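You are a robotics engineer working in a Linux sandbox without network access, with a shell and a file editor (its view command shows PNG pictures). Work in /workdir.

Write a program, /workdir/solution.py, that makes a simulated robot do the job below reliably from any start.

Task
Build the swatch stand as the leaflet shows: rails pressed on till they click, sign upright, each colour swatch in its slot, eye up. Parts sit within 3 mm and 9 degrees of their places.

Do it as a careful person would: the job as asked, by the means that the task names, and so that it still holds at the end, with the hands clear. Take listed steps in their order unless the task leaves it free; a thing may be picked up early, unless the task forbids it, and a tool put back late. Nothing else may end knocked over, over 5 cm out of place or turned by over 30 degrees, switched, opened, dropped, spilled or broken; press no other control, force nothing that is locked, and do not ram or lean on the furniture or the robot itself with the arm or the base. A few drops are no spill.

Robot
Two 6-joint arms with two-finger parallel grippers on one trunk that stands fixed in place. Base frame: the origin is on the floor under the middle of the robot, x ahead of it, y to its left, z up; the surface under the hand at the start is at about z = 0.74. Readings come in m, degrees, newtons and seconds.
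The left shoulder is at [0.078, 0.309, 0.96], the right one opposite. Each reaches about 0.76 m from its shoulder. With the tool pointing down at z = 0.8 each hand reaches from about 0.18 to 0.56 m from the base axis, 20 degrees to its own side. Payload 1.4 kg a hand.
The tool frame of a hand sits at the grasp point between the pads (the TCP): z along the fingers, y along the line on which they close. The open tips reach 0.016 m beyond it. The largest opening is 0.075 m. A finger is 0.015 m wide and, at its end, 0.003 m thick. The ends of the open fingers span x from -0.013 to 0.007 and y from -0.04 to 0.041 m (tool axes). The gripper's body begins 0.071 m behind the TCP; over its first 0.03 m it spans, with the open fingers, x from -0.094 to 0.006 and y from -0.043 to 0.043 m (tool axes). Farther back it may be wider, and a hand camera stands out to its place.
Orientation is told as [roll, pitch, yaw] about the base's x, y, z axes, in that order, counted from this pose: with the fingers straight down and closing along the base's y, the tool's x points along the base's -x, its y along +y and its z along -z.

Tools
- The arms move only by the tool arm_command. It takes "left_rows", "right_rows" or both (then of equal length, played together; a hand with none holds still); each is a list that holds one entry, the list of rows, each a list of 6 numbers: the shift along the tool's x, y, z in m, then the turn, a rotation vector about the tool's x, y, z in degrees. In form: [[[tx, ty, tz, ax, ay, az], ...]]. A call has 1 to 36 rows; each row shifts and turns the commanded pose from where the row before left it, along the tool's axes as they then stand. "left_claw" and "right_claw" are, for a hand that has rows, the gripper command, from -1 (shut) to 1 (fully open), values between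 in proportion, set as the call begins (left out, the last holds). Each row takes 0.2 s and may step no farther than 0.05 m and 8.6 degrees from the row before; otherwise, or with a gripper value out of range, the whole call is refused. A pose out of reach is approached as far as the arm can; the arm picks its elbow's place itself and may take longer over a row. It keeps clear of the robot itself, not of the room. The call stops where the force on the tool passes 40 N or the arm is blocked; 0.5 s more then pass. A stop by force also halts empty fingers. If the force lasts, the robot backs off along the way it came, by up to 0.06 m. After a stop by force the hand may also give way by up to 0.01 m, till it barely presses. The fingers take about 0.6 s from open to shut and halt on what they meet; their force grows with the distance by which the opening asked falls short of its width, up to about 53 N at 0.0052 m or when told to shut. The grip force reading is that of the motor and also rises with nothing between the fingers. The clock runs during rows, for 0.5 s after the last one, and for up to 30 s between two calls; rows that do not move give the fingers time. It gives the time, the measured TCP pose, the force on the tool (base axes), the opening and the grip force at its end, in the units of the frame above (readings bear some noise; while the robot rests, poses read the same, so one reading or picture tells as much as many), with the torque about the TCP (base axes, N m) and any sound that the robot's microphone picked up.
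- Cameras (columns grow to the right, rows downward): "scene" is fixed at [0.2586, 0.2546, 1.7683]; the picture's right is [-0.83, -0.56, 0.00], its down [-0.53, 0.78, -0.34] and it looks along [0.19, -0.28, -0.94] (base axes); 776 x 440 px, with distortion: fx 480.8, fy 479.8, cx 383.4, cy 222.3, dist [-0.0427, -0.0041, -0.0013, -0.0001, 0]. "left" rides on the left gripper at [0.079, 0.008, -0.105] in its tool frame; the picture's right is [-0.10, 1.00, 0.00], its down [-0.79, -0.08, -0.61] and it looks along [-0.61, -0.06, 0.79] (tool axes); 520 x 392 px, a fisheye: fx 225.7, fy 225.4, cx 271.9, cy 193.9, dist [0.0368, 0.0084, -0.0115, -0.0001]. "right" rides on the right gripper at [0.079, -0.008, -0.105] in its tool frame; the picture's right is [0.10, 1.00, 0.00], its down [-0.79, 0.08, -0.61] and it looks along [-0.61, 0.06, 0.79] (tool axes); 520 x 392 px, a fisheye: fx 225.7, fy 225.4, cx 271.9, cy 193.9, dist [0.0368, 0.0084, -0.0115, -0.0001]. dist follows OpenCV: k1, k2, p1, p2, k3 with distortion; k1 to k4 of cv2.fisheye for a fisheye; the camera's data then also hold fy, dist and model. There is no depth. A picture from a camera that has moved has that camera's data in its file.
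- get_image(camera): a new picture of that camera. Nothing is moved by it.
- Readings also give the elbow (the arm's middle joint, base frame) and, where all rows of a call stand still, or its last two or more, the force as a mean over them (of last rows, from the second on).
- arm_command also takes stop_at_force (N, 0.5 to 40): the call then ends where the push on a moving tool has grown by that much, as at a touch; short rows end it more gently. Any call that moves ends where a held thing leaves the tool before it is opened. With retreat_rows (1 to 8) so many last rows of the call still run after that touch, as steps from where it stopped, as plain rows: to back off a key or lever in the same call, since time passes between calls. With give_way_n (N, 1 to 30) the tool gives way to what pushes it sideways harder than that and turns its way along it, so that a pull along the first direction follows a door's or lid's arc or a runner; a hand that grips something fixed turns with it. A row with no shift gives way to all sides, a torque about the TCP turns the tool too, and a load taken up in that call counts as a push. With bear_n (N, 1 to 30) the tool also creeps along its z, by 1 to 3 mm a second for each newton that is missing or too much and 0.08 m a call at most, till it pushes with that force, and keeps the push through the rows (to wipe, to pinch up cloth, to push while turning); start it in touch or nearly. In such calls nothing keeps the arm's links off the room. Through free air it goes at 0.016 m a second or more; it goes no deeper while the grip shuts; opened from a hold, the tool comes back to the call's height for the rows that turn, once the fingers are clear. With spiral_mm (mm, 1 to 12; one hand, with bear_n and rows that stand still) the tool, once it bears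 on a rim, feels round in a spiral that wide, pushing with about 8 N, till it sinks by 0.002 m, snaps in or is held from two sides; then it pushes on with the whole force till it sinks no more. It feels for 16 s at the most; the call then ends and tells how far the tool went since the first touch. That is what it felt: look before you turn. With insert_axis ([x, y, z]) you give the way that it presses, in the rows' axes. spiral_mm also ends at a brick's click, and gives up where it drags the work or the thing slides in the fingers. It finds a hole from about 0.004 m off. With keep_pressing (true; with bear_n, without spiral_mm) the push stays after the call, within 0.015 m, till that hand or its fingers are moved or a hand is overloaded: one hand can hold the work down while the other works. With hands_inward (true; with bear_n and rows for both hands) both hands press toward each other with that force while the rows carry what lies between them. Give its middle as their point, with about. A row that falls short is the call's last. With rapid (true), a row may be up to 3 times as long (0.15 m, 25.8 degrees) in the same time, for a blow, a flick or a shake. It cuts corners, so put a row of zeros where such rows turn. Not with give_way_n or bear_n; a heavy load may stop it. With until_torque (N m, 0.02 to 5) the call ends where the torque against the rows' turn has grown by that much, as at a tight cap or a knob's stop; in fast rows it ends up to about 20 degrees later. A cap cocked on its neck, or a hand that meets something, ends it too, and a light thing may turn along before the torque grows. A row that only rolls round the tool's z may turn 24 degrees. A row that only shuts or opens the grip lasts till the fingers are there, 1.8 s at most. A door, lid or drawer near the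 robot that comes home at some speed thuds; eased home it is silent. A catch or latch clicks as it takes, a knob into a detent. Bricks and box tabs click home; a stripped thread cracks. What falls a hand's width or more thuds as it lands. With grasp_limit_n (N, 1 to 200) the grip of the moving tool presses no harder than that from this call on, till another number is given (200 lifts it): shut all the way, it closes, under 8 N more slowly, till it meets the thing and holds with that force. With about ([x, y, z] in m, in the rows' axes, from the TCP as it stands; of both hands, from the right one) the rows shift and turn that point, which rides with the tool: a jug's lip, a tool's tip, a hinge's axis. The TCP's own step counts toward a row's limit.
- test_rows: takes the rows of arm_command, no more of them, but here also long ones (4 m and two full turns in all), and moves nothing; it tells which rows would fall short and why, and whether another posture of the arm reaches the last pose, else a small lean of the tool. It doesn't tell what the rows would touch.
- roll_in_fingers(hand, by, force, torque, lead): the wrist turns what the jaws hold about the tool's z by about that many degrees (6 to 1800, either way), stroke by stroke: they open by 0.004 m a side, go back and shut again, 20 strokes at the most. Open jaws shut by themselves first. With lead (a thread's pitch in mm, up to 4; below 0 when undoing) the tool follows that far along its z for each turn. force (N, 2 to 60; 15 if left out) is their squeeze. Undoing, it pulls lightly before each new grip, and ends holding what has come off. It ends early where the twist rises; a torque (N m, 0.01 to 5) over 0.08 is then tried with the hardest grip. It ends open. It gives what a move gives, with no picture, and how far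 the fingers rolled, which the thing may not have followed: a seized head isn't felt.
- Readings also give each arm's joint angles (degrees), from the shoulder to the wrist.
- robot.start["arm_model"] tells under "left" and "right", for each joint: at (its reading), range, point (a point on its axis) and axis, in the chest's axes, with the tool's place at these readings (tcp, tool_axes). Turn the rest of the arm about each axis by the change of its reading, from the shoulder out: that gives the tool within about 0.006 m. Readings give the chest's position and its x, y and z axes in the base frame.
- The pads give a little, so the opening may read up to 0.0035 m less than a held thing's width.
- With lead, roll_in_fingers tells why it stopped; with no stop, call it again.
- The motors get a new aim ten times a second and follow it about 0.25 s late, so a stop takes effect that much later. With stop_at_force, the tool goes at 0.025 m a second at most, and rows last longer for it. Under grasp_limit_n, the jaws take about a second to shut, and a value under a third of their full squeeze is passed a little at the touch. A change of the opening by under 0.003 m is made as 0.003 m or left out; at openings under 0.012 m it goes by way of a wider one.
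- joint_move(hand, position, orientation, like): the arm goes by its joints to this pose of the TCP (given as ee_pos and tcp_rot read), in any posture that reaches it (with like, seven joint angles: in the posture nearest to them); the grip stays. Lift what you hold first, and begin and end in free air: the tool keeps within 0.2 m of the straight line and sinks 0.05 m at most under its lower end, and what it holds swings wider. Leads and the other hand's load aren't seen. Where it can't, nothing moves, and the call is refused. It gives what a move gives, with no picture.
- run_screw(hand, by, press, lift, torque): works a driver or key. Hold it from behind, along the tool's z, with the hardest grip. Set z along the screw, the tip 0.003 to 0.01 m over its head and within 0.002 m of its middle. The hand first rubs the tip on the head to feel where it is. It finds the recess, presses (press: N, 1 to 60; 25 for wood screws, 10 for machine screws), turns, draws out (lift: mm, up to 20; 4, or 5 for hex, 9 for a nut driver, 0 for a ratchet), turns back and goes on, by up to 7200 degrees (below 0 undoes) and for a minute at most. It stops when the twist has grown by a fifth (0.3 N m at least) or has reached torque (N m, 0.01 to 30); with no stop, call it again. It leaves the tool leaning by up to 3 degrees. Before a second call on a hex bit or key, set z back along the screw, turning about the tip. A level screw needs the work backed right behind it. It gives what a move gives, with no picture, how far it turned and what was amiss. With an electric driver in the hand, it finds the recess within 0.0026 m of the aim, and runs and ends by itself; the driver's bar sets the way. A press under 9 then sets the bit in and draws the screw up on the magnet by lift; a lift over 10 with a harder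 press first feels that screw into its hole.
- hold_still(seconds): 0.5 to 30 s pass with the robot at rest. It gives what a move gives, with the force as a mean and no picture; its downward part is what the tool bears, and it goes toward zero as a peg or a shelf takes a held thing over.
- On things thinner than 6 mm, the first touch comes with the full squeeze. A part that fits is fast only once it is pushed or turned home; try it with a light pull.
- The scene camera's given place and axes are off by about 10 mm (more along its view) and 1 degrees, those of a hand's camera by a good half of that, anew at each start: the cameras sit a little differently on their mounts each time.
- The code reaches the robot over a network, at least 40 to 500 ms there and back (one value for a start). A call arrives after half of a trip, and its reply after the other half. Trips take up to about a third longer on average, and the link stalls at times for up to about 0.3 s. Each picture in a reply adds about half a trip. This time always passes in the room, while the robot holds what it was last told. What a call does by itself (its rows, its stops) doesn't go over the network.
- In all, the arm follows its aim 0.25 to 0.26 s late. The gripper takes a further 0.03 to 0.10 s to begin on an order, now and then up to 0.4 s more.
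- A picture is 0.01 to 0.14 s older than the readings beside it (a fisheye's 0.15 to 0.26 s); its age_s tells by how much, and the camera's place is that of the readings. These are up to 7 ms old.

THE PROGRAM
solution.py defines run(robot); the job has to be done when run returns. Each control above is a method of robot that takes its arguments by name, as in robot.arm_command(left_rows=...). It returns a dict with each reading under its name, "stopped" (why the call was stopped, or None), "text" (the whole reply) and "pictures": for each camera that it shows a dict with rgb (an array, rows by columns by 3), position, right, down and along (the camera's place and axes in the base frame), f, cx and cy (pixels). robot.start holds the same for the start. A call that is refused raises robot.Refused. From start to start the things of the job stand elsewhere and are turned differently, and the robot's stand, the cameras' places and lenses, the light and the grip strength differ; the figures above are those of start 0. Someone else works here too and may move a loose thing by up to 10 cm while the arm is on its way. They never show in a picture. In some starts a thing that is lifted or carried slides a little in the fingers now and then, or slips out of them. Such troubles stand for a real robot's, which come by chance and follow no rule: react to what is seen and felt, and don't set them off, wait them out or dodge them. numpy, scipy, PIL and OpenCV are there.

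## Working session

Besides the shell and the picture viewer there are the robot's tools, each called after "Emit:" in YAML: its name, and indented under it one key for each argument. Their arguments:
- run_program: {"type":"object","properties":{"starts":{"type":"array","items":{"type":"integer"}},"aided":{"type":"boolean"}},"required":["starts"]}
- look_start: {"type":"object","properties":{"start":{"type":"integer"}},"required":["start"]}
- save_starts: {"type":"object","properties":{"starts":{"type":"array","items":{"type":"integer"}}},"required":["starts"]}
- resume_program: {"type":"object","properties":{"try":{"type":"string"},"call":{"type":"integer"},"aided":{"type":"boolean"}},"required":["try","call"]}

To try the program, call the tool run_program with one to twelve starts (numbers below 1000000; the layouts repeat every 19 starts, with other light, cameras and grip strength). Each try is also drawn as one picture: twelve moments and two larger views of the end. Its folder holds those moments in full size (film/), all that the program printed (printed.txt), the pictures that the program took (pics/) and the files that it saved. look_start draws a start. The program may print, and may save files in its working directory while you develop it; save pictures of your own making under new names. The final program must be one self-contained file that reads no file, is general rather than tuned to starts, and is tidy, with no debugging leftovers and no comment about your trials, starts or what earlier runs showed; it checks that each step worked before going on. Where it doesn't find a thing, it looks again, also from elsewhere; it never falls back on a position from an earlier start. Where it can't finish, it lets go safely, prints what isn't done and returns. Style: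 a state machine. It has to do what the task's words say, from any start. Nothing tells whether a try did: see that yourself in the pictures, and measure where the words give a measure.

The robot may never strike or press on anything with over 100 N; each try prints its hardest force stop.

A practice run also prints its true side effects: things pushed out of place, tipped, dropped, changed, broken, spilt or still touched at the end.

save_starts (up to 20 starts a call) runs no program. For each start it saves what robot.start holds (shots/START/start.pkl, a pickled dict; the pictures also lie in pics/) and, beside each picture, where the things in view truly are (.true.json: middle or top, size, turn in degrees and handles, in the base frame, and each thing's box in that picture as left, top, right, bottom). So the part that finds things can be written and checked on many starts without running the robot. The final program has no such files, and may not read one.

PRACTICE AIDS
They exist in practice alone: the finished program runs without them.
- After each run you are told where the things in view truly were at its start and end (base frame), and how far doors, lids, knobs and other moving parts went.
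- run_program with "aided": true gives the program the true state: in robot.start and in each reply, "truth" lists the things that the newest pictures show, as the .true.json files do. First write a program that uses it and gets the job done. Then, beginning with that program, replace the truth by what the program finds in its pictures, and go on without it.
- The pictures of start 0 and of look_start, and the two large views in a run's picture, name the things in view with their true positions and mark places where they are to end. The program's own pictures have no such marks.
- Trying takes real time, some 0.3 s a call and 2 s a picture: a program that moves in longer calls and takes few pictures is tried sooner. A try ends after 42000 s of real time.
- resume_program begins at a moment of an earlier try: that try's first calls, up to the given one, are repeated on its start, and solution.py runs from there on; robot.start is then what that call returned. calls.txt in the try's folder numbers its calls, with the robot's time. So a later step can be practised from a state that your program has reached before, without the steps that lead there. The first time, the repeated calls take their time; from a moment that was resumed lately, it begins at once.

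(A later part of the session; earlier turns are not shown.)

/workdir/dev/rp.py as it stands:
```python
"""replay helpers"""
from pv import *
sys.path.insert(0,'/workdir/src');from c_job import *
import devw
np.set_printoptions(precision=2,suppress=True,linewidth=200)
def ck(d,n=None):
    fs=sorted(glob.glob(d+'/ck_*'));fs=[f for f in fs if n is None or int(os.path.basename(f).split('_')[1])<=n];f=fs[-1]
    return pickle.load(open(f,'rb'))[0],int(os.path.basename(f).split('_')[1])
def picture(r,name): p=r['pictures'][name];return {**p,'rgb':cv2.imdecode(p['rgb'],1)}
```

```bash
cd /workdir/dev; export OMP_NUM_THREADS=1 OPENBLAS_NUM_THREADS=1; sed -i "s/^import devw$/import devw;sys.modules['wrap']=devw/" rp.py; python3 b3.py
```

```text
006_start7 L [ 0.6   0.26  0.54  1.42 -1.37  1.42  0.   -0.79 -0.49  0.27 -0.74 -0.05] 
   R [ 0.06 -1.13  0.16 -0.26  1.09 -0.01  0.    2.21 -0.86  3.49 -2.19  0.23] 
   [[565.0, 339.0, np.float64(7.6)], [570.0, -248.0, np.float64(1.3)], [538.0, 31.0, np.float64(-103.1)]] rms [0.44 0.55 0.82 0.67 0.49 1.11]
   12 l 0 [-0. 17. 85. 63.  1.  0.] [-1.25  0.41 -1.01  0.27  0.83  2.08] 0.84
   14 l 0 [ 3. 46. 47. 70.  3.  1.] [ 0.16 -0.91  1.4  -0.7   0.01  0.25] 0.74
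   16 l 0 [ 6. 56. 40. 78. 11. 67.] [ 0.69  1.26 -1.37  1.55 -0.7   0.16] 0.55
   18 l 0 [  0.  54.  43.  76.  -8. -68.] [ 0.39 -0.51  1.18 -1.3  -0.44  0.7 ] 0.68
   21 r 1 [-0. 17. 85. 62. -1.  0.] [-0.33  0.3  -0.07 -0.26  0.53  0.67] 0.87
   23 r 1 [ 5. 47. 47. 71. -2.  0.] [-0.03 -0.04  0.12 -0.25  0.34  0.3 ] 0.69
   25 r 1 [ 8. 58. 38. 80.  9. 65.] [ 0.23 -0.41  0.72 -0.51 -0.17  0.09] 0.54
   27 r 1 [  2.  57.  39.  81. -11. -70.] [-0.01  0.41 -0.6   0.02  0.37  0.57] 0.56
   30 l 2 [-26.  26.  80.  47.   3.   3.] [ 0.02 -0.26 -0.21  0.19  0.28 -3.17] 0.91
   33 r 1 [35. 33. 70. 53. -4. -6.] [ 0.13 -0.05 -0.49  0.79  0.35  0.19] 0.63
   33 r 2 [35. 33. 70. 53. -4. -6.] [ 0.48 -0.52  0.44  0.3  -1.06 -0.98] 0.94
   36 r 2 [20. 57. 52. 44. 24. 54.] [-0.15 -0.12  0.22 -0.08 -0.27 -0.36] 0.8
   38 r 2 [24. 72. 36. 44. 22. 50.] [-0.21 -0.32  0.74 -0.48 -0.1  -0.23] 0.75
   42 r 2 [24. 73. 40. 39. 22. 50.] [-0.12  0.75 -1.08  0.47  0.03 -0.26] 0.7
006_start0 L [-0.47  0.05 -1.74 -1.33  1.54  0.5   0.    2.8   0.11  0.48 -2.6  -0.05] 
   R [-0.59 -1.55 -1.54 -0.74 -0.8  -0.43 -0.    3.22  8.14 -3.59 -1.06 -0.01] 
   [[536.0, 302.0, np.float64(-4.2)], [519.0, -312.0, np.float64(-1.9)], [473.0, 7.0, np.float64(-166.8)]] rms [0.65 0.43 0.6  0.56 1.03 0.4 ]
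006_start4 L [ 0.16 -1.8  -2.36  1.31 -0.35 -1.59  0.    8.12 -1.71  5.01 -3.59 -0.04] 
   R [-0.61  0.08 -0.8   0.69 -0.67  1.03  0.    1.94 -4.39  4.23 -1.58  0.01] 
   [[589.0, 382.0, np.float64(-1.6)], [572.0, -212.0, np.float64(-0.2)], [574.0, 90.0, np.float64(69.3)]] rms [0.37 1.35 2.64 1.67 0.43 0.97]
006_start12 L [ 0.2  -2.96  4.5  -1.86  4.45 -2.44  0.    1.36  0.04  8.99 -4.12 -0.07] 
   R [ 0.25  1.63 -1.94  1.39  3.09 -0.3  -0.   -0.86  0.02 -3.7  -0.02 -0.04] 
   [[563.0, 270.0, np.float64(-0.1)], [568.0, -342.0, np.float64(-0.0)], [519.0, -35.0, np.float64(-28.9)]] rms [0.55 0.48 0.67 0.6  0.69 0.75]
```

```bash
cd /workdir; ls; ls src dev runs; wc -l src/*.py; cat src/a_base.py
```

```text
dev
k0.py
mont.py
pics
runs
shots
solution.py
src
start0
v
dev:
__pycache__
b1.py
b2.py
b3.py
cal0.py
cal15.pkl
devw.py
fake.py
fing.pkl
h0.py
k1.py
kin.py
lm.py
o1.py
o2.py
o3.py
pv.py
rp.py
t1.py
t2.py
t3.py
t4.py
t5.py
t6.py
t7.py
t8.py
t9.py
vis0.py
vis1.py
z.py

runs:
002_start1
003_start0
004_start0
004_start15
005_start1
005_start12
005_start17
005_start3
005_start4
005_start8
006_start0
006_start12
006_start4
006_start7
007_start12
007_start4
007_start7
008_start12
008_start4
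008_start7
fake_start7

src:
__pycache__
a_base.py
b_rig.py
c_job.py
  683 src/a_base.py
  111 src/b_rig.py
  121 src/c_job.py
  915 total
"""Builds the swatch stand: rails on the plinth, swatches in their slots, sign in the ridge.

Lengths are in mm and angles in degrees unless a name says otherwise. Both hand cameras feed one
Kalman filter that holds the poses of all parts and the errors of the arms; a state machine (Job)
picks, places and checks one part after the other.
"""
from itertools import product

import cv2
import numpy as np
from scipy.optimize import linear_sum_assignment
from scipy.spatial.transform import Rotation

# ---------------------------------------------------------------- geometry

UP = np.array([0.0, 0.0, 1.0])
TOOL_DOWN = np.diag([-1.0, 1.0, -1.0])
TABLE_Z = 740.0


def rx(angle):
    c, s = np.cos(np.radians(angle)), np.sin(np.radians(angle))
    return np.array([[1, 0, 0], [0, c, -s], [0, s, c]])


def ry(angle):
    c, s = np.cos(np.radians(angle)), np.sin(np.radians(angle))
    return np.array([[c, 0, s], [0, 1, 0], [-s, 0, c]])


def rz(angle):
    c, s = np.cos(np.radians(angle)), np.sin(np.radians(angle))
    return np.array([[c, -s, 0], [s, c, 0], [0, 0, 1]])


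def pose(position=(0, 0, 0), rotation=np.eye(3)):
    T = np.eye(4)
    T[:3, :3], T[:3, 3] = rotation, position
    return T


def inv(T):
    return pose(-T[:3, :3].T @ T[:3, 3], T[:3, :3].T)


def apply(T, points):
    return np.asarray(points, float) @ T[:3, :3].T + T[:3, 3]


def shifted(T, shift):
    return pose(T[:3, 3] + shift, T[:3, :3])


def nudged(T, step):
    """T shifted by step[:3] and turned about its own origin by step[3:] (rad), in its parent's axes."""
    return pose(T[:3, 3] + step[:3], Rotation.from_rotvec(step[3:]).as_matrix() @ T[:3, :3])


def difference(A, B):
    """The step for which nudged(A, step) is B."""
    return np.r_[B[:3, 3] - A[:3, 3], Rotation.from_matrix(B[:3, :3] @ A[:3, :3].T).as_rotvec()]


def distance(A, B):
    step = difference(A, B)
    return np.linalg.norm(step[:3]), np.degrees(np.linalg.norm(step[3:]))


def yaw_of(T):
    return np.degrees(np.arctan2(T[1, 0], T[0, 0]))


def wrap(angle, period=360):
    return (angle + period / 2) % period - period / 2


def tool_pose(position, yaw=0, lean=0, tilt=0):
    """A tool pointing down, leaning its tips away from its camera and tilted across the jaws."""
    return pose(position, rz(yaw) @ rx(tilt) @ ry(-lean) @ TOOL_DOWN)


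def spread(shift, turn):
    """Six standard deviations (mm, rad) from one or three values each in mm and degrees."""
    return np.r_[np.broadcast_to(shift, 3), np.radians(np.broadcast_to(turn, 3))]


def frame_twists(origin, axes):
    """World twists (velocity at the world origin, turn) of shifts along and turns about given axes."""
    return np.block([[axes, np.cross(origin, axes.T).T], [np.zeros((3, 3)), axes]])


# ---------------------------------------------------------------- estimation

class Belief:
    """Joint covariance of everything that is estimated; each owner keeps its own mean."""

    def __init__(self):
        self.cov = np.zeros((0, 0))
        self.owners = []

    def add(self, owner, sigma):
        start = len(self.cov)
        owner.block = np.arange(start, start + len(sigma))
        self.cov = np.pad(self.cov, (0, len(sigma)))
        self.owners.append(owner)
        self.loosen(owner.block, sigma)

    def loosen(self, block, sigma):
        self.cov[block, block] += np.square(sigma)

    def fade(self, block, keep, sigma):
        """Keeps only a share of what is known of a block and fills up with a fresh prior."""
        keep = np.broadcast_to(keep, len(block))
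        self.cov[block] *= keep[:, None]
        self.cov[:, block] *= keep
        self.loosen(block, sigma * np.sqrt(1 - keep ** 2))

    def shift(self, step):
        for owner in self.owners:
            if step[owner.block].any():
                owner.nudge(step[owner.block])

    def save(self):
        return self.cov.copy(), [(owner.parent, owner.mean) for owner in self.owners]

    def restore(self, saved):
        self.cov = saved[0].copy()
        for owner, (parent, mean) in zip(self.owners, saved[1]):
            owner.parent, owner.mean = parent, mean


class Frame:
    """An estimated pose (mean) in a parent frame; no parent means the robot's base."""

    def __init__(self, belief, parent=None, mean=np.eye(4), sigma=np.zeros(6)):
        self.belief, self.parent, self.mean = belief, parent, mean
        belief.add(self, sigma)

    @property
    def T(self):
        return self.parent.T @ self.mean if self.parent else self.mean

    def nudge(self, step):
        self.mean = nudged(self.mean, step)

    def put(self, parent, mean, sigma):
        self.parent, self.mean = parent, mean
        self.belief.fade(self.block, 0.0, sigma)

    def loosen(self, sigma):
        self.belief.loosen(self.block, sigma)

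    def twists(self):
        """World twist of this frame for each entry of the belief."""
        G = self.parent.twists() if self.parent else np.zeros((6, len(self.belief.cov)))
        G[:, self.block] = frame_twists(self.T[:3, 3], self.parent.T[:3, :3] if self.parent else np.eye(3))
        return G


# ---------------------------------------------------------------- arms

UPPER_ARM, FOREARM, FOREARM_BEND, WRIST_LINK = 264.0, 252.24, 13.76, 74.0
WRIST_TO_TCP = np.array([44.0, 0.0, 166.3])
JOINT_LOW = np.array([-120, -88, 0, -88, -88, -118])
JOINT_HIGH = np.array([120, 118, 175, 88, 88, 118])
OFFSET_SIGMA = np.radians([1.0, 1.0, 1.0, 2.0, 2.5, 2.5])
SAG = np.radians([0.0, 0.0, 1.6, 2.9, 1.7, 0.0])
SAG_SIGMA = np.radians([0.0, 1.0, 1.5, 3.0, 3.0, 2.0])
PLAY_SIGMA = np.radians([0.15, 0.08, 0.1, 0.2, 0.3, 0.3])
FRICTION_LAG = np.array([0.55, 0.6, 0.6, 0.7, 0.7, 0.7])


class Arm:
    """One arm: kinematics, latest readings, and the estimated difference between read and true joints.

    The difference (mean, rad) is a fixed offset, a sag under the hand's weight and a changing play.
    """

    def __init__(self, name, belief, start):
        self.name, self.belief = name, belief
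        self.side = 1 if name == "left" else -1
        self.base = np.array([60.0, 300.0 * self.side, 960.0])
        self.mean = np.r_[np.zeros(6), SAG, np.zeros(6)]
        belief.add(self, np.r_[OFFSET_SIGMA, SAG_SIGMA, PLAY_SIGMA])
        self.parent = self.joints = self.held = self.cached = None
        self.read(start)
        self.command, self.gain = self.reading, np.ones(3, np.float32)
        self.droop, self.friction, self.heading = np.zeros(6), FRICTION_LAG.copy(), np.zeros(6)
        mount = inv(self.reading) @ camera_pose(start["pictures"][name])
        self.camera = Frame(belief, self, mount, spread((6, 4, 8), 0.5))

    def read(self, reply):
        roll, pitch, yaw = reply[self.name + "_tcp_rot"]
        self.reading = pose(1000 * np.array(reply[self.name + "_ee_pos"]), rz(yaw) @ ry(pitch) @ rx(roll) @ TOOL_DOWN)
        self.opening = 1000 * reply[self.name + "_opening"]
        joints = self.inverse(self.reading)[0]
        if self.joints is not None:
            self.forget_play(np.exp(-np.abs(joints - self.joints).mean() / 3 - np.abs(joints - self.joints) / 2))
        self.joints = joints

    def forget_play(self, keep):
        self.belief.fade(self.block[12:], keep, PLAY_SIGMA)
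        self.mean = np.r_[self.mean[:12], self.mean[12:] * keep]

    def nudge(self, step):
        self.mean = self.mean + step

    def chain(self, q):
        """TCP pose, and a point on and the direction of each joint axis."""
        plane = rz(q[0])
        shoulder = self.base + plane[:, 0] * 20
        elbow = shoulder + plane @ ry(q[1]) @ UP * UPPER_ARM
        fold = elbow + plane @ ry(q[1] + q[2] - FOREARM_BEND) @ UP * FOREARM
        link = plane @ ry(q[1] + q[2] + q[3] - 180)
        wrist = fold - link[:, 2] * WRIST_LINK
        hand = link @ rx(q[4]) @ rz(q[5])
        T = pose(wrist + hand @ TOOL_DOWN @ WRIST_TO_TCP, hand @ TOOL_DOWN)
        points = np.array([self.base, shoulder, elbow, fold, wrist, wrist])
        return T, points, np.array([UP, plane[:, 1], plane[:, 1], plane[:, 1], link[:, 0], hand[:, 2]])

    def inverse(self, T):
        """Joint angles for a TCP pose, and the room left to the nearest limit (mm of reach or degrees)."""
        wrist = T[:3, 3] - T[:3, :3] @ WRIST_TO_TCP - self.base
        azimuth = np.degrees(np.arctan2(wrist[1], wrist[0]))
        M = rz(-azimuth) @ T[:3, :3] @ TOOL_DOWN
        pitch = np.arctan2(M[0, 2], M[2, 2])
        out = np.hypot(*wrist[:2]) - 20 + WRIST_LINK * np.sin(pitch)
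        high = wrist[2] + WRIST_LINK * np.cos(pitch)
        span = np.hypot(out, high)
        bend = np.arccos(np.clip((span ** 2 - UPPER_ARM ** 2 - FOREARM ** 2) / (2 * UPPER_ARM * FOREARM), -1, 1))
        shoulder = np.arctan2(out, high) - np.arctan2(FOREARM * np.sin(bend), UPPER_ARM + FOREARM * np.cos(bend))
        elbow = bend + np.radians(FOREARM_BEND)
        q = np.r_[azimuth, np.degrees([shoulder, elbow, pitch + np.pi - shoulder - elbow,
                                       np.arcsin(np.clip(-M[1, 2], -1, 1)), np.arctan2(M[1, 0], M[1, 1])])]
        return q, min(UPPER_ARM + FOREARM - span, (q - JOINT_LOW).min(), (JOINT_HIGH - q).min())

    def levers(self, q):
        """Lever (m) of the hand's weight about each joint."""
        T, points, axes = self.chain(q)
        return (axes * np.cross(T[:3, 3] - 130 * T[:3, 2] - points, -UP)).sum(1) / 1000

    def error(self, q):
        return np.degrees(self.mean[:6] + self.mean[6:12] * self.levers(q) + self.mean[12:])

    @property
    def T(self):
        """Where the tool truly is."""
        if not self.cached or self.cached[0] is not self.joints or self.cached[1] is not self.mean:
            self.cached = self.joints, self.mean, self.chain(self.joints + self.error(self.joints))[0]
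        return self.cached[2]

    def twists(self):
        _, points, axes = self.chain(self.joints + self.error(self.joints))
        joint = np.vstack([np.cross(points, axes).T, axes.T])
        G = np.zeros((6, len(self.belief.cov)))
        G[:, self.block] = np.hstack([joint, joint * self.levers(self.joints), joint])
        return G

    def aim(self, T):
        """The joint readings at which the tool truly is at T."""
        q = self.inverse(T)[0]
        return q - self.error(q)

    def learn_lag(self, travel):
        """Splits what the joints fell short of their command into a droop and a friction part."""
        surprise = self.inverse(self.command)[0] - self.joints - self.droop - self.heading * self.friction
        surprise *= (travel * self.heading > 0.05) | (surprise * self.heading > 0)
        self.droop += 0.55 * surprise
        self.friction = np.clip(self.friction + 0.12 * surprise * self.heading, 0.1, 1.5)

    def room(self, T):
        q, room = self.inverse(T)
        return min(room, self.inverse(self.chain(q - self.error(q))[0])[1])


# ---------------------------------------------------------------- parts

COLOURS = dict(
    table=(174, 155, 120), tray=(172, 165, 146), wood=(218, 184, 132), plinth=(80, 80, 82),
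    steel=(150, 150, 152), sign=(228, 228, 228), finger=(70, 70, 72),
    white=(230, 230, 230), grey=(150, 155, 160), brown=(150, 108, 80), black=(58, 57, 55),
    green=(70, 160, 95), teal=(55, 162, 160), blue=(70, 108, 205), purple=(130, 85, 185),
    red=(198, 65, 60), orange=(238, 125, 55), yellow=(232, 198, 55), pink=(225, 118, 165))
SIDE_LIGHT = np.array([0.63, 0.59, 0.54])
ROWS = dict(high=("white", "grey", "brown", "black"), middle=("green", "teal", "blue", "purple"),
            low=("red", "orange", "yellow", "pink"))
RAIL_HEIGHT = dict(low=16, middle=32, high=48)
RAIL_Y = dict(low=-62, middle=-14, high=34)
SLOT_X = (-60, -20, 20, 60)
SLAB, RIDGE_TOP, RIDGE_Y, TENON_X, TENON_TOP = 12, 27, 78.3, 87, 21
TRAY_FLOOR, STRIP_TOP, SIGN_STRIP_X = 4, 16, 100
TRAY_PLACES = tuple(product((-85, -25), (-70, 0, 70)))


class Body(Frame):
    """A part made of boxes, with dark holes in top faces and the edges that cameras can follow.

    Its origin is the middle of its underside, x runs along it and z is up.
    """

    def __init__(self, belief, name):
        super().__init__(belief)
        self.name, self.known = name, False
        self.low, self.high, self.colour = np.zeros((3, 0, 3))
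        self.points, self.tangents = np.zeros((2, 0, 3))
        self.holes = np.zeros((0, 5))

    def box(self, low, high, colour, edges="tvb"):
        """Adds a box with its top (t), vertical (v) and bottom (b) edges."""
        self.low, self.high = np.vstack([self.low, low]), np.vstack([self.high, high])
        self.colour = np.vstack([self.colour, COLOURS[colour]])
        corners = [(low[0], low[1]), (high[0], low[1]), (high[0], high[1]), (low[0], high[1])]
        for a, b in zip(corners, corners[1:] + corners[:1]):
            ends = dict(t=((*a, high[2]), (*b, high[2])), b=((*a, low[2]), (*b, low[2])),
                        v=((*a, low[2]), (*a, high[2])))
            for kind in edges:
                self.edge(*ends[kind])

    def hole(self, x, y, z, half_x, half_y):
        self.holes = np.vstack([self.holes, (x, y, z, half_x, half_y)])
        corners = [(x + i * half_x, y + j * half_y, z) for i, j in ((-1, -1), (1, -1), (1, 1), (-1, 1))]
        for a, b in zip(corners, corners[1:] + corners[:1]):
            self.edge(a, b)

    def edge(self, a, b, step=2.0, trim=1.5):
        run = np.subtract(b, a, dtype=float)
        length = np.linalg.norm(run)
        count = max(1, round((length - 2 * trim) / step))
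        along = trim + (np.arange(count) + 0.5) / count * (length - 2 * trim)
        self.points = np.vstack([self.points, a + along[:, None] * run / length])
        self.tangents = np.vstack([self.tangents, np.tile(run * step / length, (count, 1))])


def make_plinth(belief):
    body = Body(belief, "plinth")
    body.box((-105, -92, 0), (105, 92, SLAB), "plinth", "tb")
    body.box((-95, RIDGE_Y - 9, SLAB), (95, RIDGE_Y + 9, RIDGE_TOP), "plinth", "tv")
    body.hole(0, RIDGE_Y, RIDGE_TOP, 86, 2.6)
    for x, y in product((-TENON_X, TENON_X), RAIL_Y.values()):
        body.box((x - 5.2, y - 2.1, SLAB), (x + 5.2, y + 2.1, TENON_TOP), "steel", "t")
    return body


def make_tray(belief):
    body = Body(belief, "tray")
    body.box((-127.5, -135, 0), (127.5, 135, TRAY_FLOOR), "tray", "b")
    for side in (-1, 1):
        body.box((126 * side - 1.5, -135, TRAY_FLOOR), (126 * side + 1.5, 135, 12), "tray", "tb")
< truncated lines 424-471 >
...e(-1, 2).astype(np.float32)
    grid = np.pad(flat, ((0, -len(flat) % 1024), (0, 0))).reshape(-1, 1024, 2)
    values = cv2.remap(image, grid, None, cv2.INTER_LINEAR, borderMode=cv2.BORDER_REPLICATE)
    return values.reshape(-1, 3)[:len(flat)].reshape(*pixels.shape[:-1], 3)


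def cast(bodies, eye, rays):
    """Range and flat-shaded colour of what unit rays from the eye meet first."""
    reach = np.where(rays[:, 2] < -1e-3, (TABLE_Z - eye[2]) / np.minimum(rays[:, 2], -1e-3), 9e3)
    colour = np.tile(np.array(COLOURS["table"], float), (len(rays), 1))
    for body in bodies:
        T = body.T
        start, way = (eye - T[:3, 3]) @ T[:3, :3], rays @ T[:3, :3]
        way[np.abs(way) < 1e-9] = 1e-9
        a, b = (body.low.min(0) - start) / way, (body.high.max(0) - start) / way
        leave = np.maximum(a, b).min(1)
        near = np.nonzero((np.minimum(a, b).max(1) < np.minimum(leave, reach)) & (leave > 0))[0]
        if not len(near):
            continue
        a, b = (body.low - start) / way[near, None], (body.high - start) / way[near, None]
        walls = np.minimum(a, b)
        enter = walls.max(2)
        enter[(enter > np.maximum(a, b).min(2)) | (enter < 0)] = np.inf
        hit = np.nonzero(enter.min(1) < reach[near])[0]
        box, near = enter[hit].argmin(1), near[hit]
        axis, reach[near] = walls[hit, box].argmax(1), enter[hit, box]
        upward = -np.sign(way[near, axis]) * T[2, axis]
        colour[near] = body.colour[box] * (SIDE_LIGHT + (1 - SIDE_LIGHT) * upward[:, None])
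        off = np.abs((start + way[near] * reach[near, None])[:, None] - body.holes[:, :3])
        colour[near[((off[..., :2] < body.holes[:, 3:]).all(2) & (off[..., 2] < 1e-3)).any(1)]] *= 0.42
    return reach, colour


class View:
    """A picture from a hand's fisheye camera, in brightness and two colour differences."""

    def __init__(self, arm, picture, scene):
        self.arm, self.camera = arm, arm.camera
        self.rgb = picture["rgb"].astype(np.float32)
        self.focal = np.array([picture["f"], picture["fy"]])
        self.centre = np.array([picture["cx"], picture["cy"]])
        self.lens = np.r_[picture["dist"][3::-1], 1]
        self.clear = self.clear_of_gripper()
        self.gain = self.balance(scene)
        self.levels = {0: self.rgb * self.gain @ OPPONENT.T}

    def balance(self, scene):
        """The gain for each colour channel that makes the picture as bright as the models."""
        pixels = np.mgrid[80:450:10, 20:230:10].reshape(2, -1).T
        reach, expected = cast(scene, self.camera.T[:3, 3], self.rays(pixels))
        actual = sample(self.rgb, pixels) + 1
        ratio = (expected / actual)[self.sees(pixels) & (reach < 450) & (expected.min(1) > 90) & (actual.min(1) > 60)]
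        if len(ratio) < 30:
            return self.arm.gain
        self.arm.gain = np.median(ratio, 0).astype(np.float32)
        return self.arm.gain

    def blurred(self, sigma):
        if sigma not in self.levels:
            self.levels[sigma] = cv2.GaussianBlur(self.levels[0], (0, 0), sigma)
        return self.levels[sigma]

    def project(self, points, T=None):
        T = self.camera.T if T is None else T
        local = (points - T[:3, 3]) @ T[:3, :3]
        radius = np.hypot(local[..., 0], local[..., 1]) + 1e-9
        angle = np.minimum(np.arctan2(radius, local[..., 2]), 1.5)
        return local[..., :2] * (angle * np.polyval(self.lens, angle ** 2) / radius)[..., None] * self.focal + self.centre

    def rays(self, pixels):
        plane = (pixels - self.centre) / self.focal
        angle = radius = np.linalg.norm(plane, axis=-1) + 1e-12
        for _ in range(4):
            angle = radius / np.polyval(self.lens, angle ** 2)
        return np.concatenate([plane * (np.sin(angle) / radius)[..., None], np.cos(angle)[..., None]], -1) @ self.camera.T[:3, :3].T

    def finger(self, points, side):
        """Points of a finger, in the tool's axes, at the present opening."""
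        return (points + (0, self.arm.opening / 2, 0)) * (1, side, 1)

    def clear_of_gripper(self):
        height, width = self.rgb.shape[:2]
        clear = np.zeros((height, width), np.uint8)
        cv2.circle(clear, (width // 2, height // 2), 245, 1, -1)
        front = self.project(np.array([[8, y, -56] for y in np.linspace(-75, 75, 9)]), self.camera.mean)
        cv2.fillPoly(clear, [np.vstack([front, (front[-1, 0], height), (front[0, 0], height)]).astype(np.int32)], 0)
        for side in (-1, 1):
            for outline in (np.vstack([FINGER_OUTER, FINGER_ROOT[:3]]), np.vstack([FINGER_ROOT[2:0:-1], FINGER_ROOT[3:], FINGER_INNER])):
                outline = np.linspace(outline, np.roll(outline, -1, 0), 5, axis=1).reshape(-1, 3)
                pixels = self.project(self.finger(outline, side), self.camera.mean)
                cv2.fillPoly(clear, [pixels.round().astype(np.int32)], 0)
        return cv2.erode(clear, np.ones((7, 7), np.uint8), borderValue=0).astype(bool)

    def sees(self, pixels):
        at = np.clip(pixels + 0.5, 0, np.array(self.clear.shape[::-1]) - 1).astype(int)
        return self.clear[at[..., 1], at[..., 0]]


class Marks:
    """Points on visible edges, each with the step of colour that is expected across it."""

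    def __init__(self, view, points, tangents, owners):
        self.view, self.points, self.owners = view, points, owners
        self.pixels = view.project(points)
        run = view.project(points + tangents) - self.pixels
        self.length = np.linalg.norm(run, axis=1) + 1e-9
        self.along = run / self.length[:, None]
        self.across = self.along[:, ::-1] * (1, -1)
        self.step = np.zeros((len(points), 3), np.float32)

    def __len__(self):
        return len(self.points)

    def keep(self, which):
        for name in ("points", "owners", "pixels", "length", "along", "across", "step"):
            setattr(self, name, getattr(self, name)[which])
        return self

    @classmethod
    def on_bodies(cls, view, bodies, scene, gap=2.5):
        marks = cls(view, np.vstack([apply(b.T, b.points) for b in bodies]),
                    np.vstack([b.tangents @ b.T[:3, :3].T for b in bodies]),
                    np.concatenate([np.full(len(b.points), k) for k, b in enumerate(bodies)]))
        spaced = np.diff(np.floor(np.cumsum(np.minimum(marks.length / gap, 1)) + 1e-6), prepend=-1) > 0
        marks.keep(spaced & view.sees(marks.pixels) & (marks.length > 0.25))
        eye = view.camera.T[:3, 3]
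        ranges = np.linalg.norm(marks.points - eye, axis=1)
        marks.keep(cast(scene, eye, (marks.points - eye) / ranges[:, None])[0] > ranges - 1.2)
        beside = marks.pixels[:, None] + np.array([-1.6, -0.25, 0.25, 1.6])[:, None] * marks.across[:, None]
        colours = cast(scene, eye, view.rays(beside.reshape(-1, 2)))[1].reshape(-1, 4, 3)
        steps = np.diff(np.minimum(colours, 255 * view.gain) @ OPPONENT.T, axis=1)
        sizes = np.linalg.norm(steps, axis=2)
        marks.step = steps[:, 1].astype(np.float32)
        return marks.keep((sizes[:, 1] > 14) & (sizes[:, 0] + sizes[:, 2] < 0.45 * sizes[:, 1]))

    @classmethod
    def on_fingers(cls, view):
        points, tangents = [], []
        for side, line in product((-1, 1), (FINGER_OUTER, FINGER_TIP, FINGER_INNER)):
            line = apply(view.arm.T, view.finger(line, side))
            for a, b in zip(line, line[1:]):
                points += [a + (b - a) * t for t in np.linspace(0.1, 0.9, 8)]
                tangents += [(b - a) * side / 8] * 8
        marks = cls(view, np.array(points), np.array(tangents), np.zeros(len(points), int))
        marks.step[:] = OPPONENT @ np.subtract(COLOURS["table"], COLOURS["finger"])
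        return marks

    def match(self, change):
        """Part of a colour change that lies along each mark's step, and how well it fits (0 to 1)."""
        size = np.linalg.norm(self.step, axis=1)
        along = np.einsum("...c,...c->...", change, self.step / size[:, None])
        return along, np.clip(along / (0.3 * size + 8), -0.3, 1) * along ** 2 / (np.einsum("...c,...c->...", change, change) + 1e-3)

    def agreement(self, pixels, blur=0):
        image, reach = self.view.blurred(blur), self.across * (1 + 0.8 * blur)
        return self.match(sample(image, pixels + reach) - sample(image, pixels - reach))[1]

    def score(self):
        return self.agreement(self.pixels).sum() / (len(self) + 3) if len(self) else 0.0

    def find(self, pixels, radius):
        """Offset across each mark to the best edge within the radius, and that edge's quality."""
        offsets = np.arange(-radius - 1.5, radius + 1.51, 0.5)
        line = pixels + offsets[:, None, None] * self.across
        profile = sum(sample(self.view.levels[0], line + t * self.along) for t in (-1, 0, 1)) / 3
        strength, quality = self.match(profile[4:] - profile[:-4])
        peak = (strength[1:-1] >= strength[:-2]) & (strength[1:-1] > strength[2:])
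        rank = np.maximum(quality[1:-1], 0) * peak * np.exp(-0.5 * (offsets[3:-3, None] / radius) ** 2)
        best, each = rank.argmax(0) + 1, np.arange(len(self))
        before, at, after = (strength[best + k, each] for k in (-1, 0, 1))
        fine = np.clip(0.25 * (before - after) / np.minimum(before - 2 * at + after, -1e-6), -0.5, 0.5)
        return offsets[2:-2][best] + fine, quality[best, each] * (rank.max(0) > 0)

    def flow(self, twists):
        """Image motion of each mark (n, 2, m) for m twists of its owner relative to the camera."""
        rate = np.stack([self.view.project(self.points + 0.01 * e) - self.pixels for e in np.eye(3)], -1) / 0.01
        twists = twists[self.owners]
        return rate @ (twists[:, :3] + np.cross(twists[:, 3:], self.points[:, :, None], axis=1))

    def solve(self, flow, step, spent, radii):
        """Robust least squares for a step in units of the prior, of which some is spent already."""
        slope = np.einsum("nc,ncm->nm", self.across, flow)
        for radius in radii:
            offset, quality = self.find(self.pixels + flow @ step, radius)
            wanted, noise = slope @ step + offset, max(radius / 4, 0.35)
            for scale in (2 * noise, noise, noise):
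                weight = quality / (1 + ((wanted - slope @ step) / scale) ** 2)
                weight *= min(1, 60 / (weight.sum() + 1e-9)) / noise ** 2
                information = slope.T @ (slope * weight[:, None]) + np.eye(len(step))
                step = np.linalg.solve(information, slope.T @ (weight * wanted) - spent)
        return step, information


def fit(view, frames, make_marks, need):
    """Updates the belief from the edges of some frames in a view. Returns the agreement (0 to 1);
    below the needed one nothing is changed."""
    belief = view.camera.belief
    saved = belief.save()
    G = np.vstack([frame.twists() - view.camera.twists() for frame in frames])
    variance, axes = np.linalg.eigh(G @ belief.cov @ G.T)
    used = variance > 1e-10
    basis = belief.cov @ G.T @ axes[:, used] / np.sqrt(variance[used])
    twists = (G @ basis).reshape(len(frames), 6, -1)
    spent = np.zeros(used.sum())
    for radii in ((6, 4, 3, 2), (3, 2, 1.5), (1.5, 1.5)):
        marks = make_marks()
        if len(marks) < 8:
            belief.restore(saved)
            return 0.0
        flow = marks.flow(twists)
        step = search(marks, flow, radii) if not spent.any() else np.zeros(len(spent))
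        step, information = marks.solve(flow, step, spent, radii[-3:])
        belief.shift(basis @ step)
        spent = spent + step
    score = make_marks().score()
    if score < need:
        belief.restore(saved)
    else:
        belief.cov -= basis @ (np.eye(len(spent)) - np.linalg.inv(information)) @ basis.T
    return score


def search(marks, flow, radii):
    """The best starting step among random draws from the prior."""
    none = np.zeros(flow.shape[2])
    blur = np.sqrt(np.mean(np.sum(flow ** 2, (1, 2))))
    if blur < 1.2:
        return none
    random = np.random.default_rng(0)
    few = random.permutation(len(marks))[:200]
    some = Marks.__new__(Marks)
    some.__dict__.update(marks.__dict__)
    some.keep(few)
    draws = np.vstack([none, 1.2 * random.normal(size=(int(min(2500, 60 * blur ** 2)), len(none)))])
    scores = some.agreement(some.pixels + (flow[few] @ draws.T).transpose(2, 0, 1), 2).mean(1)
    steps = [some.solve(flow[few], draws[k], none, radii)[0] for k in np.argsort(-scores)[:8]]
    return max(steps, key=lambda step: marks.agreement(marks.pixels + flow @ step).mean() - 0.002 * step @ step)


def scan(view, body, scene, poses, shifts, blur, bonus):
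    """Tries a body at each pose with each shift and returns the distinct placings, best first."""
    before, tried = body.mean, []
    for T in poses:
        body.mean = T
        marks = Marks.on_bodies(view, [body], scene, gap=5)
        if len(marks) < 8:
            continue
        marks.keep(np.unique(np.linspace(0, len(marks) - 1, 70).astype(int)))
        pixels = view.project(marks.points + shifts[:, None])
        seen = view.sees(pixels)
        scores = 2 * (marks.agreement(pixels, blur) * seen).sum(1) / (seen.sum(1) + len(marks)) + bonus(view, T, shifts)
        tried += [(scores[k], shifted(T, shifts[k])) for k in np.argsort(-scores)[:12]]
    body.mean = before
    distinct = []
    for _, T in sorted(tried, key=lambda item: -item[0])[:150]:
        if not any(np.all(np.less(distance(T, other), (12, 8))) for other in distinct):
            distinct.append(T)
    return distinct


def hunt(view, body, scene, poses, shifts, sigma, need, blur=2, tries=8, bonus=lambda view, T, shifts: 0.0):
    """Searches a view for a body that rests on something level and puts it at its best placing."""
    belief = body.belief
    start = belief.save()
    body.parent = None
    best, result = need, None
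    for T in scan(view, body, scene, poses, shifts, blur, bonus)[:tries]:
        body.put(None, T, sigma)
        score = fit(view, [body], lambda: Marks.on_bodies(view, [body], scene), 0.1)
        score += np.sum(bonus(view, body.T, np.zeros((1, 3))))
        if score > best:
            best, result = score, belief.save()
        belief.restore(start)
    belief.restore(result or start)
    return best if result else 0.0


def swatch_contrast(view, T, shifts):
    """How far the places for swatches in a tray stand out from the gaps beside them (0 to 0.5)."""
    spots = apply(T, [[(x, y + side, 36) for side in (0, -33, 33)] for x, y in TRAY_PLACES])
    colours = sample(view.blurred(2), view.project(spots + shifts[:, None, None]))
    contrast = np.linalg.norm(colours[:, :, 1:] - colours[:, :, :1], axis=3).min(2)
    return 0.5 * np.minimum(contrast / 70, 1).mean(1)


def grid(half_x, half_y, step_x, step_y, rotation=np.eye(3)):
    xs, ys = (step * np.arange(-(half // step), half // step + 1) for half, step in ((half_x, step_x), (half_y, step_y)))
    return np.array([(x, y, 0) for x in xs for y in ys]) @ rotation.T
```

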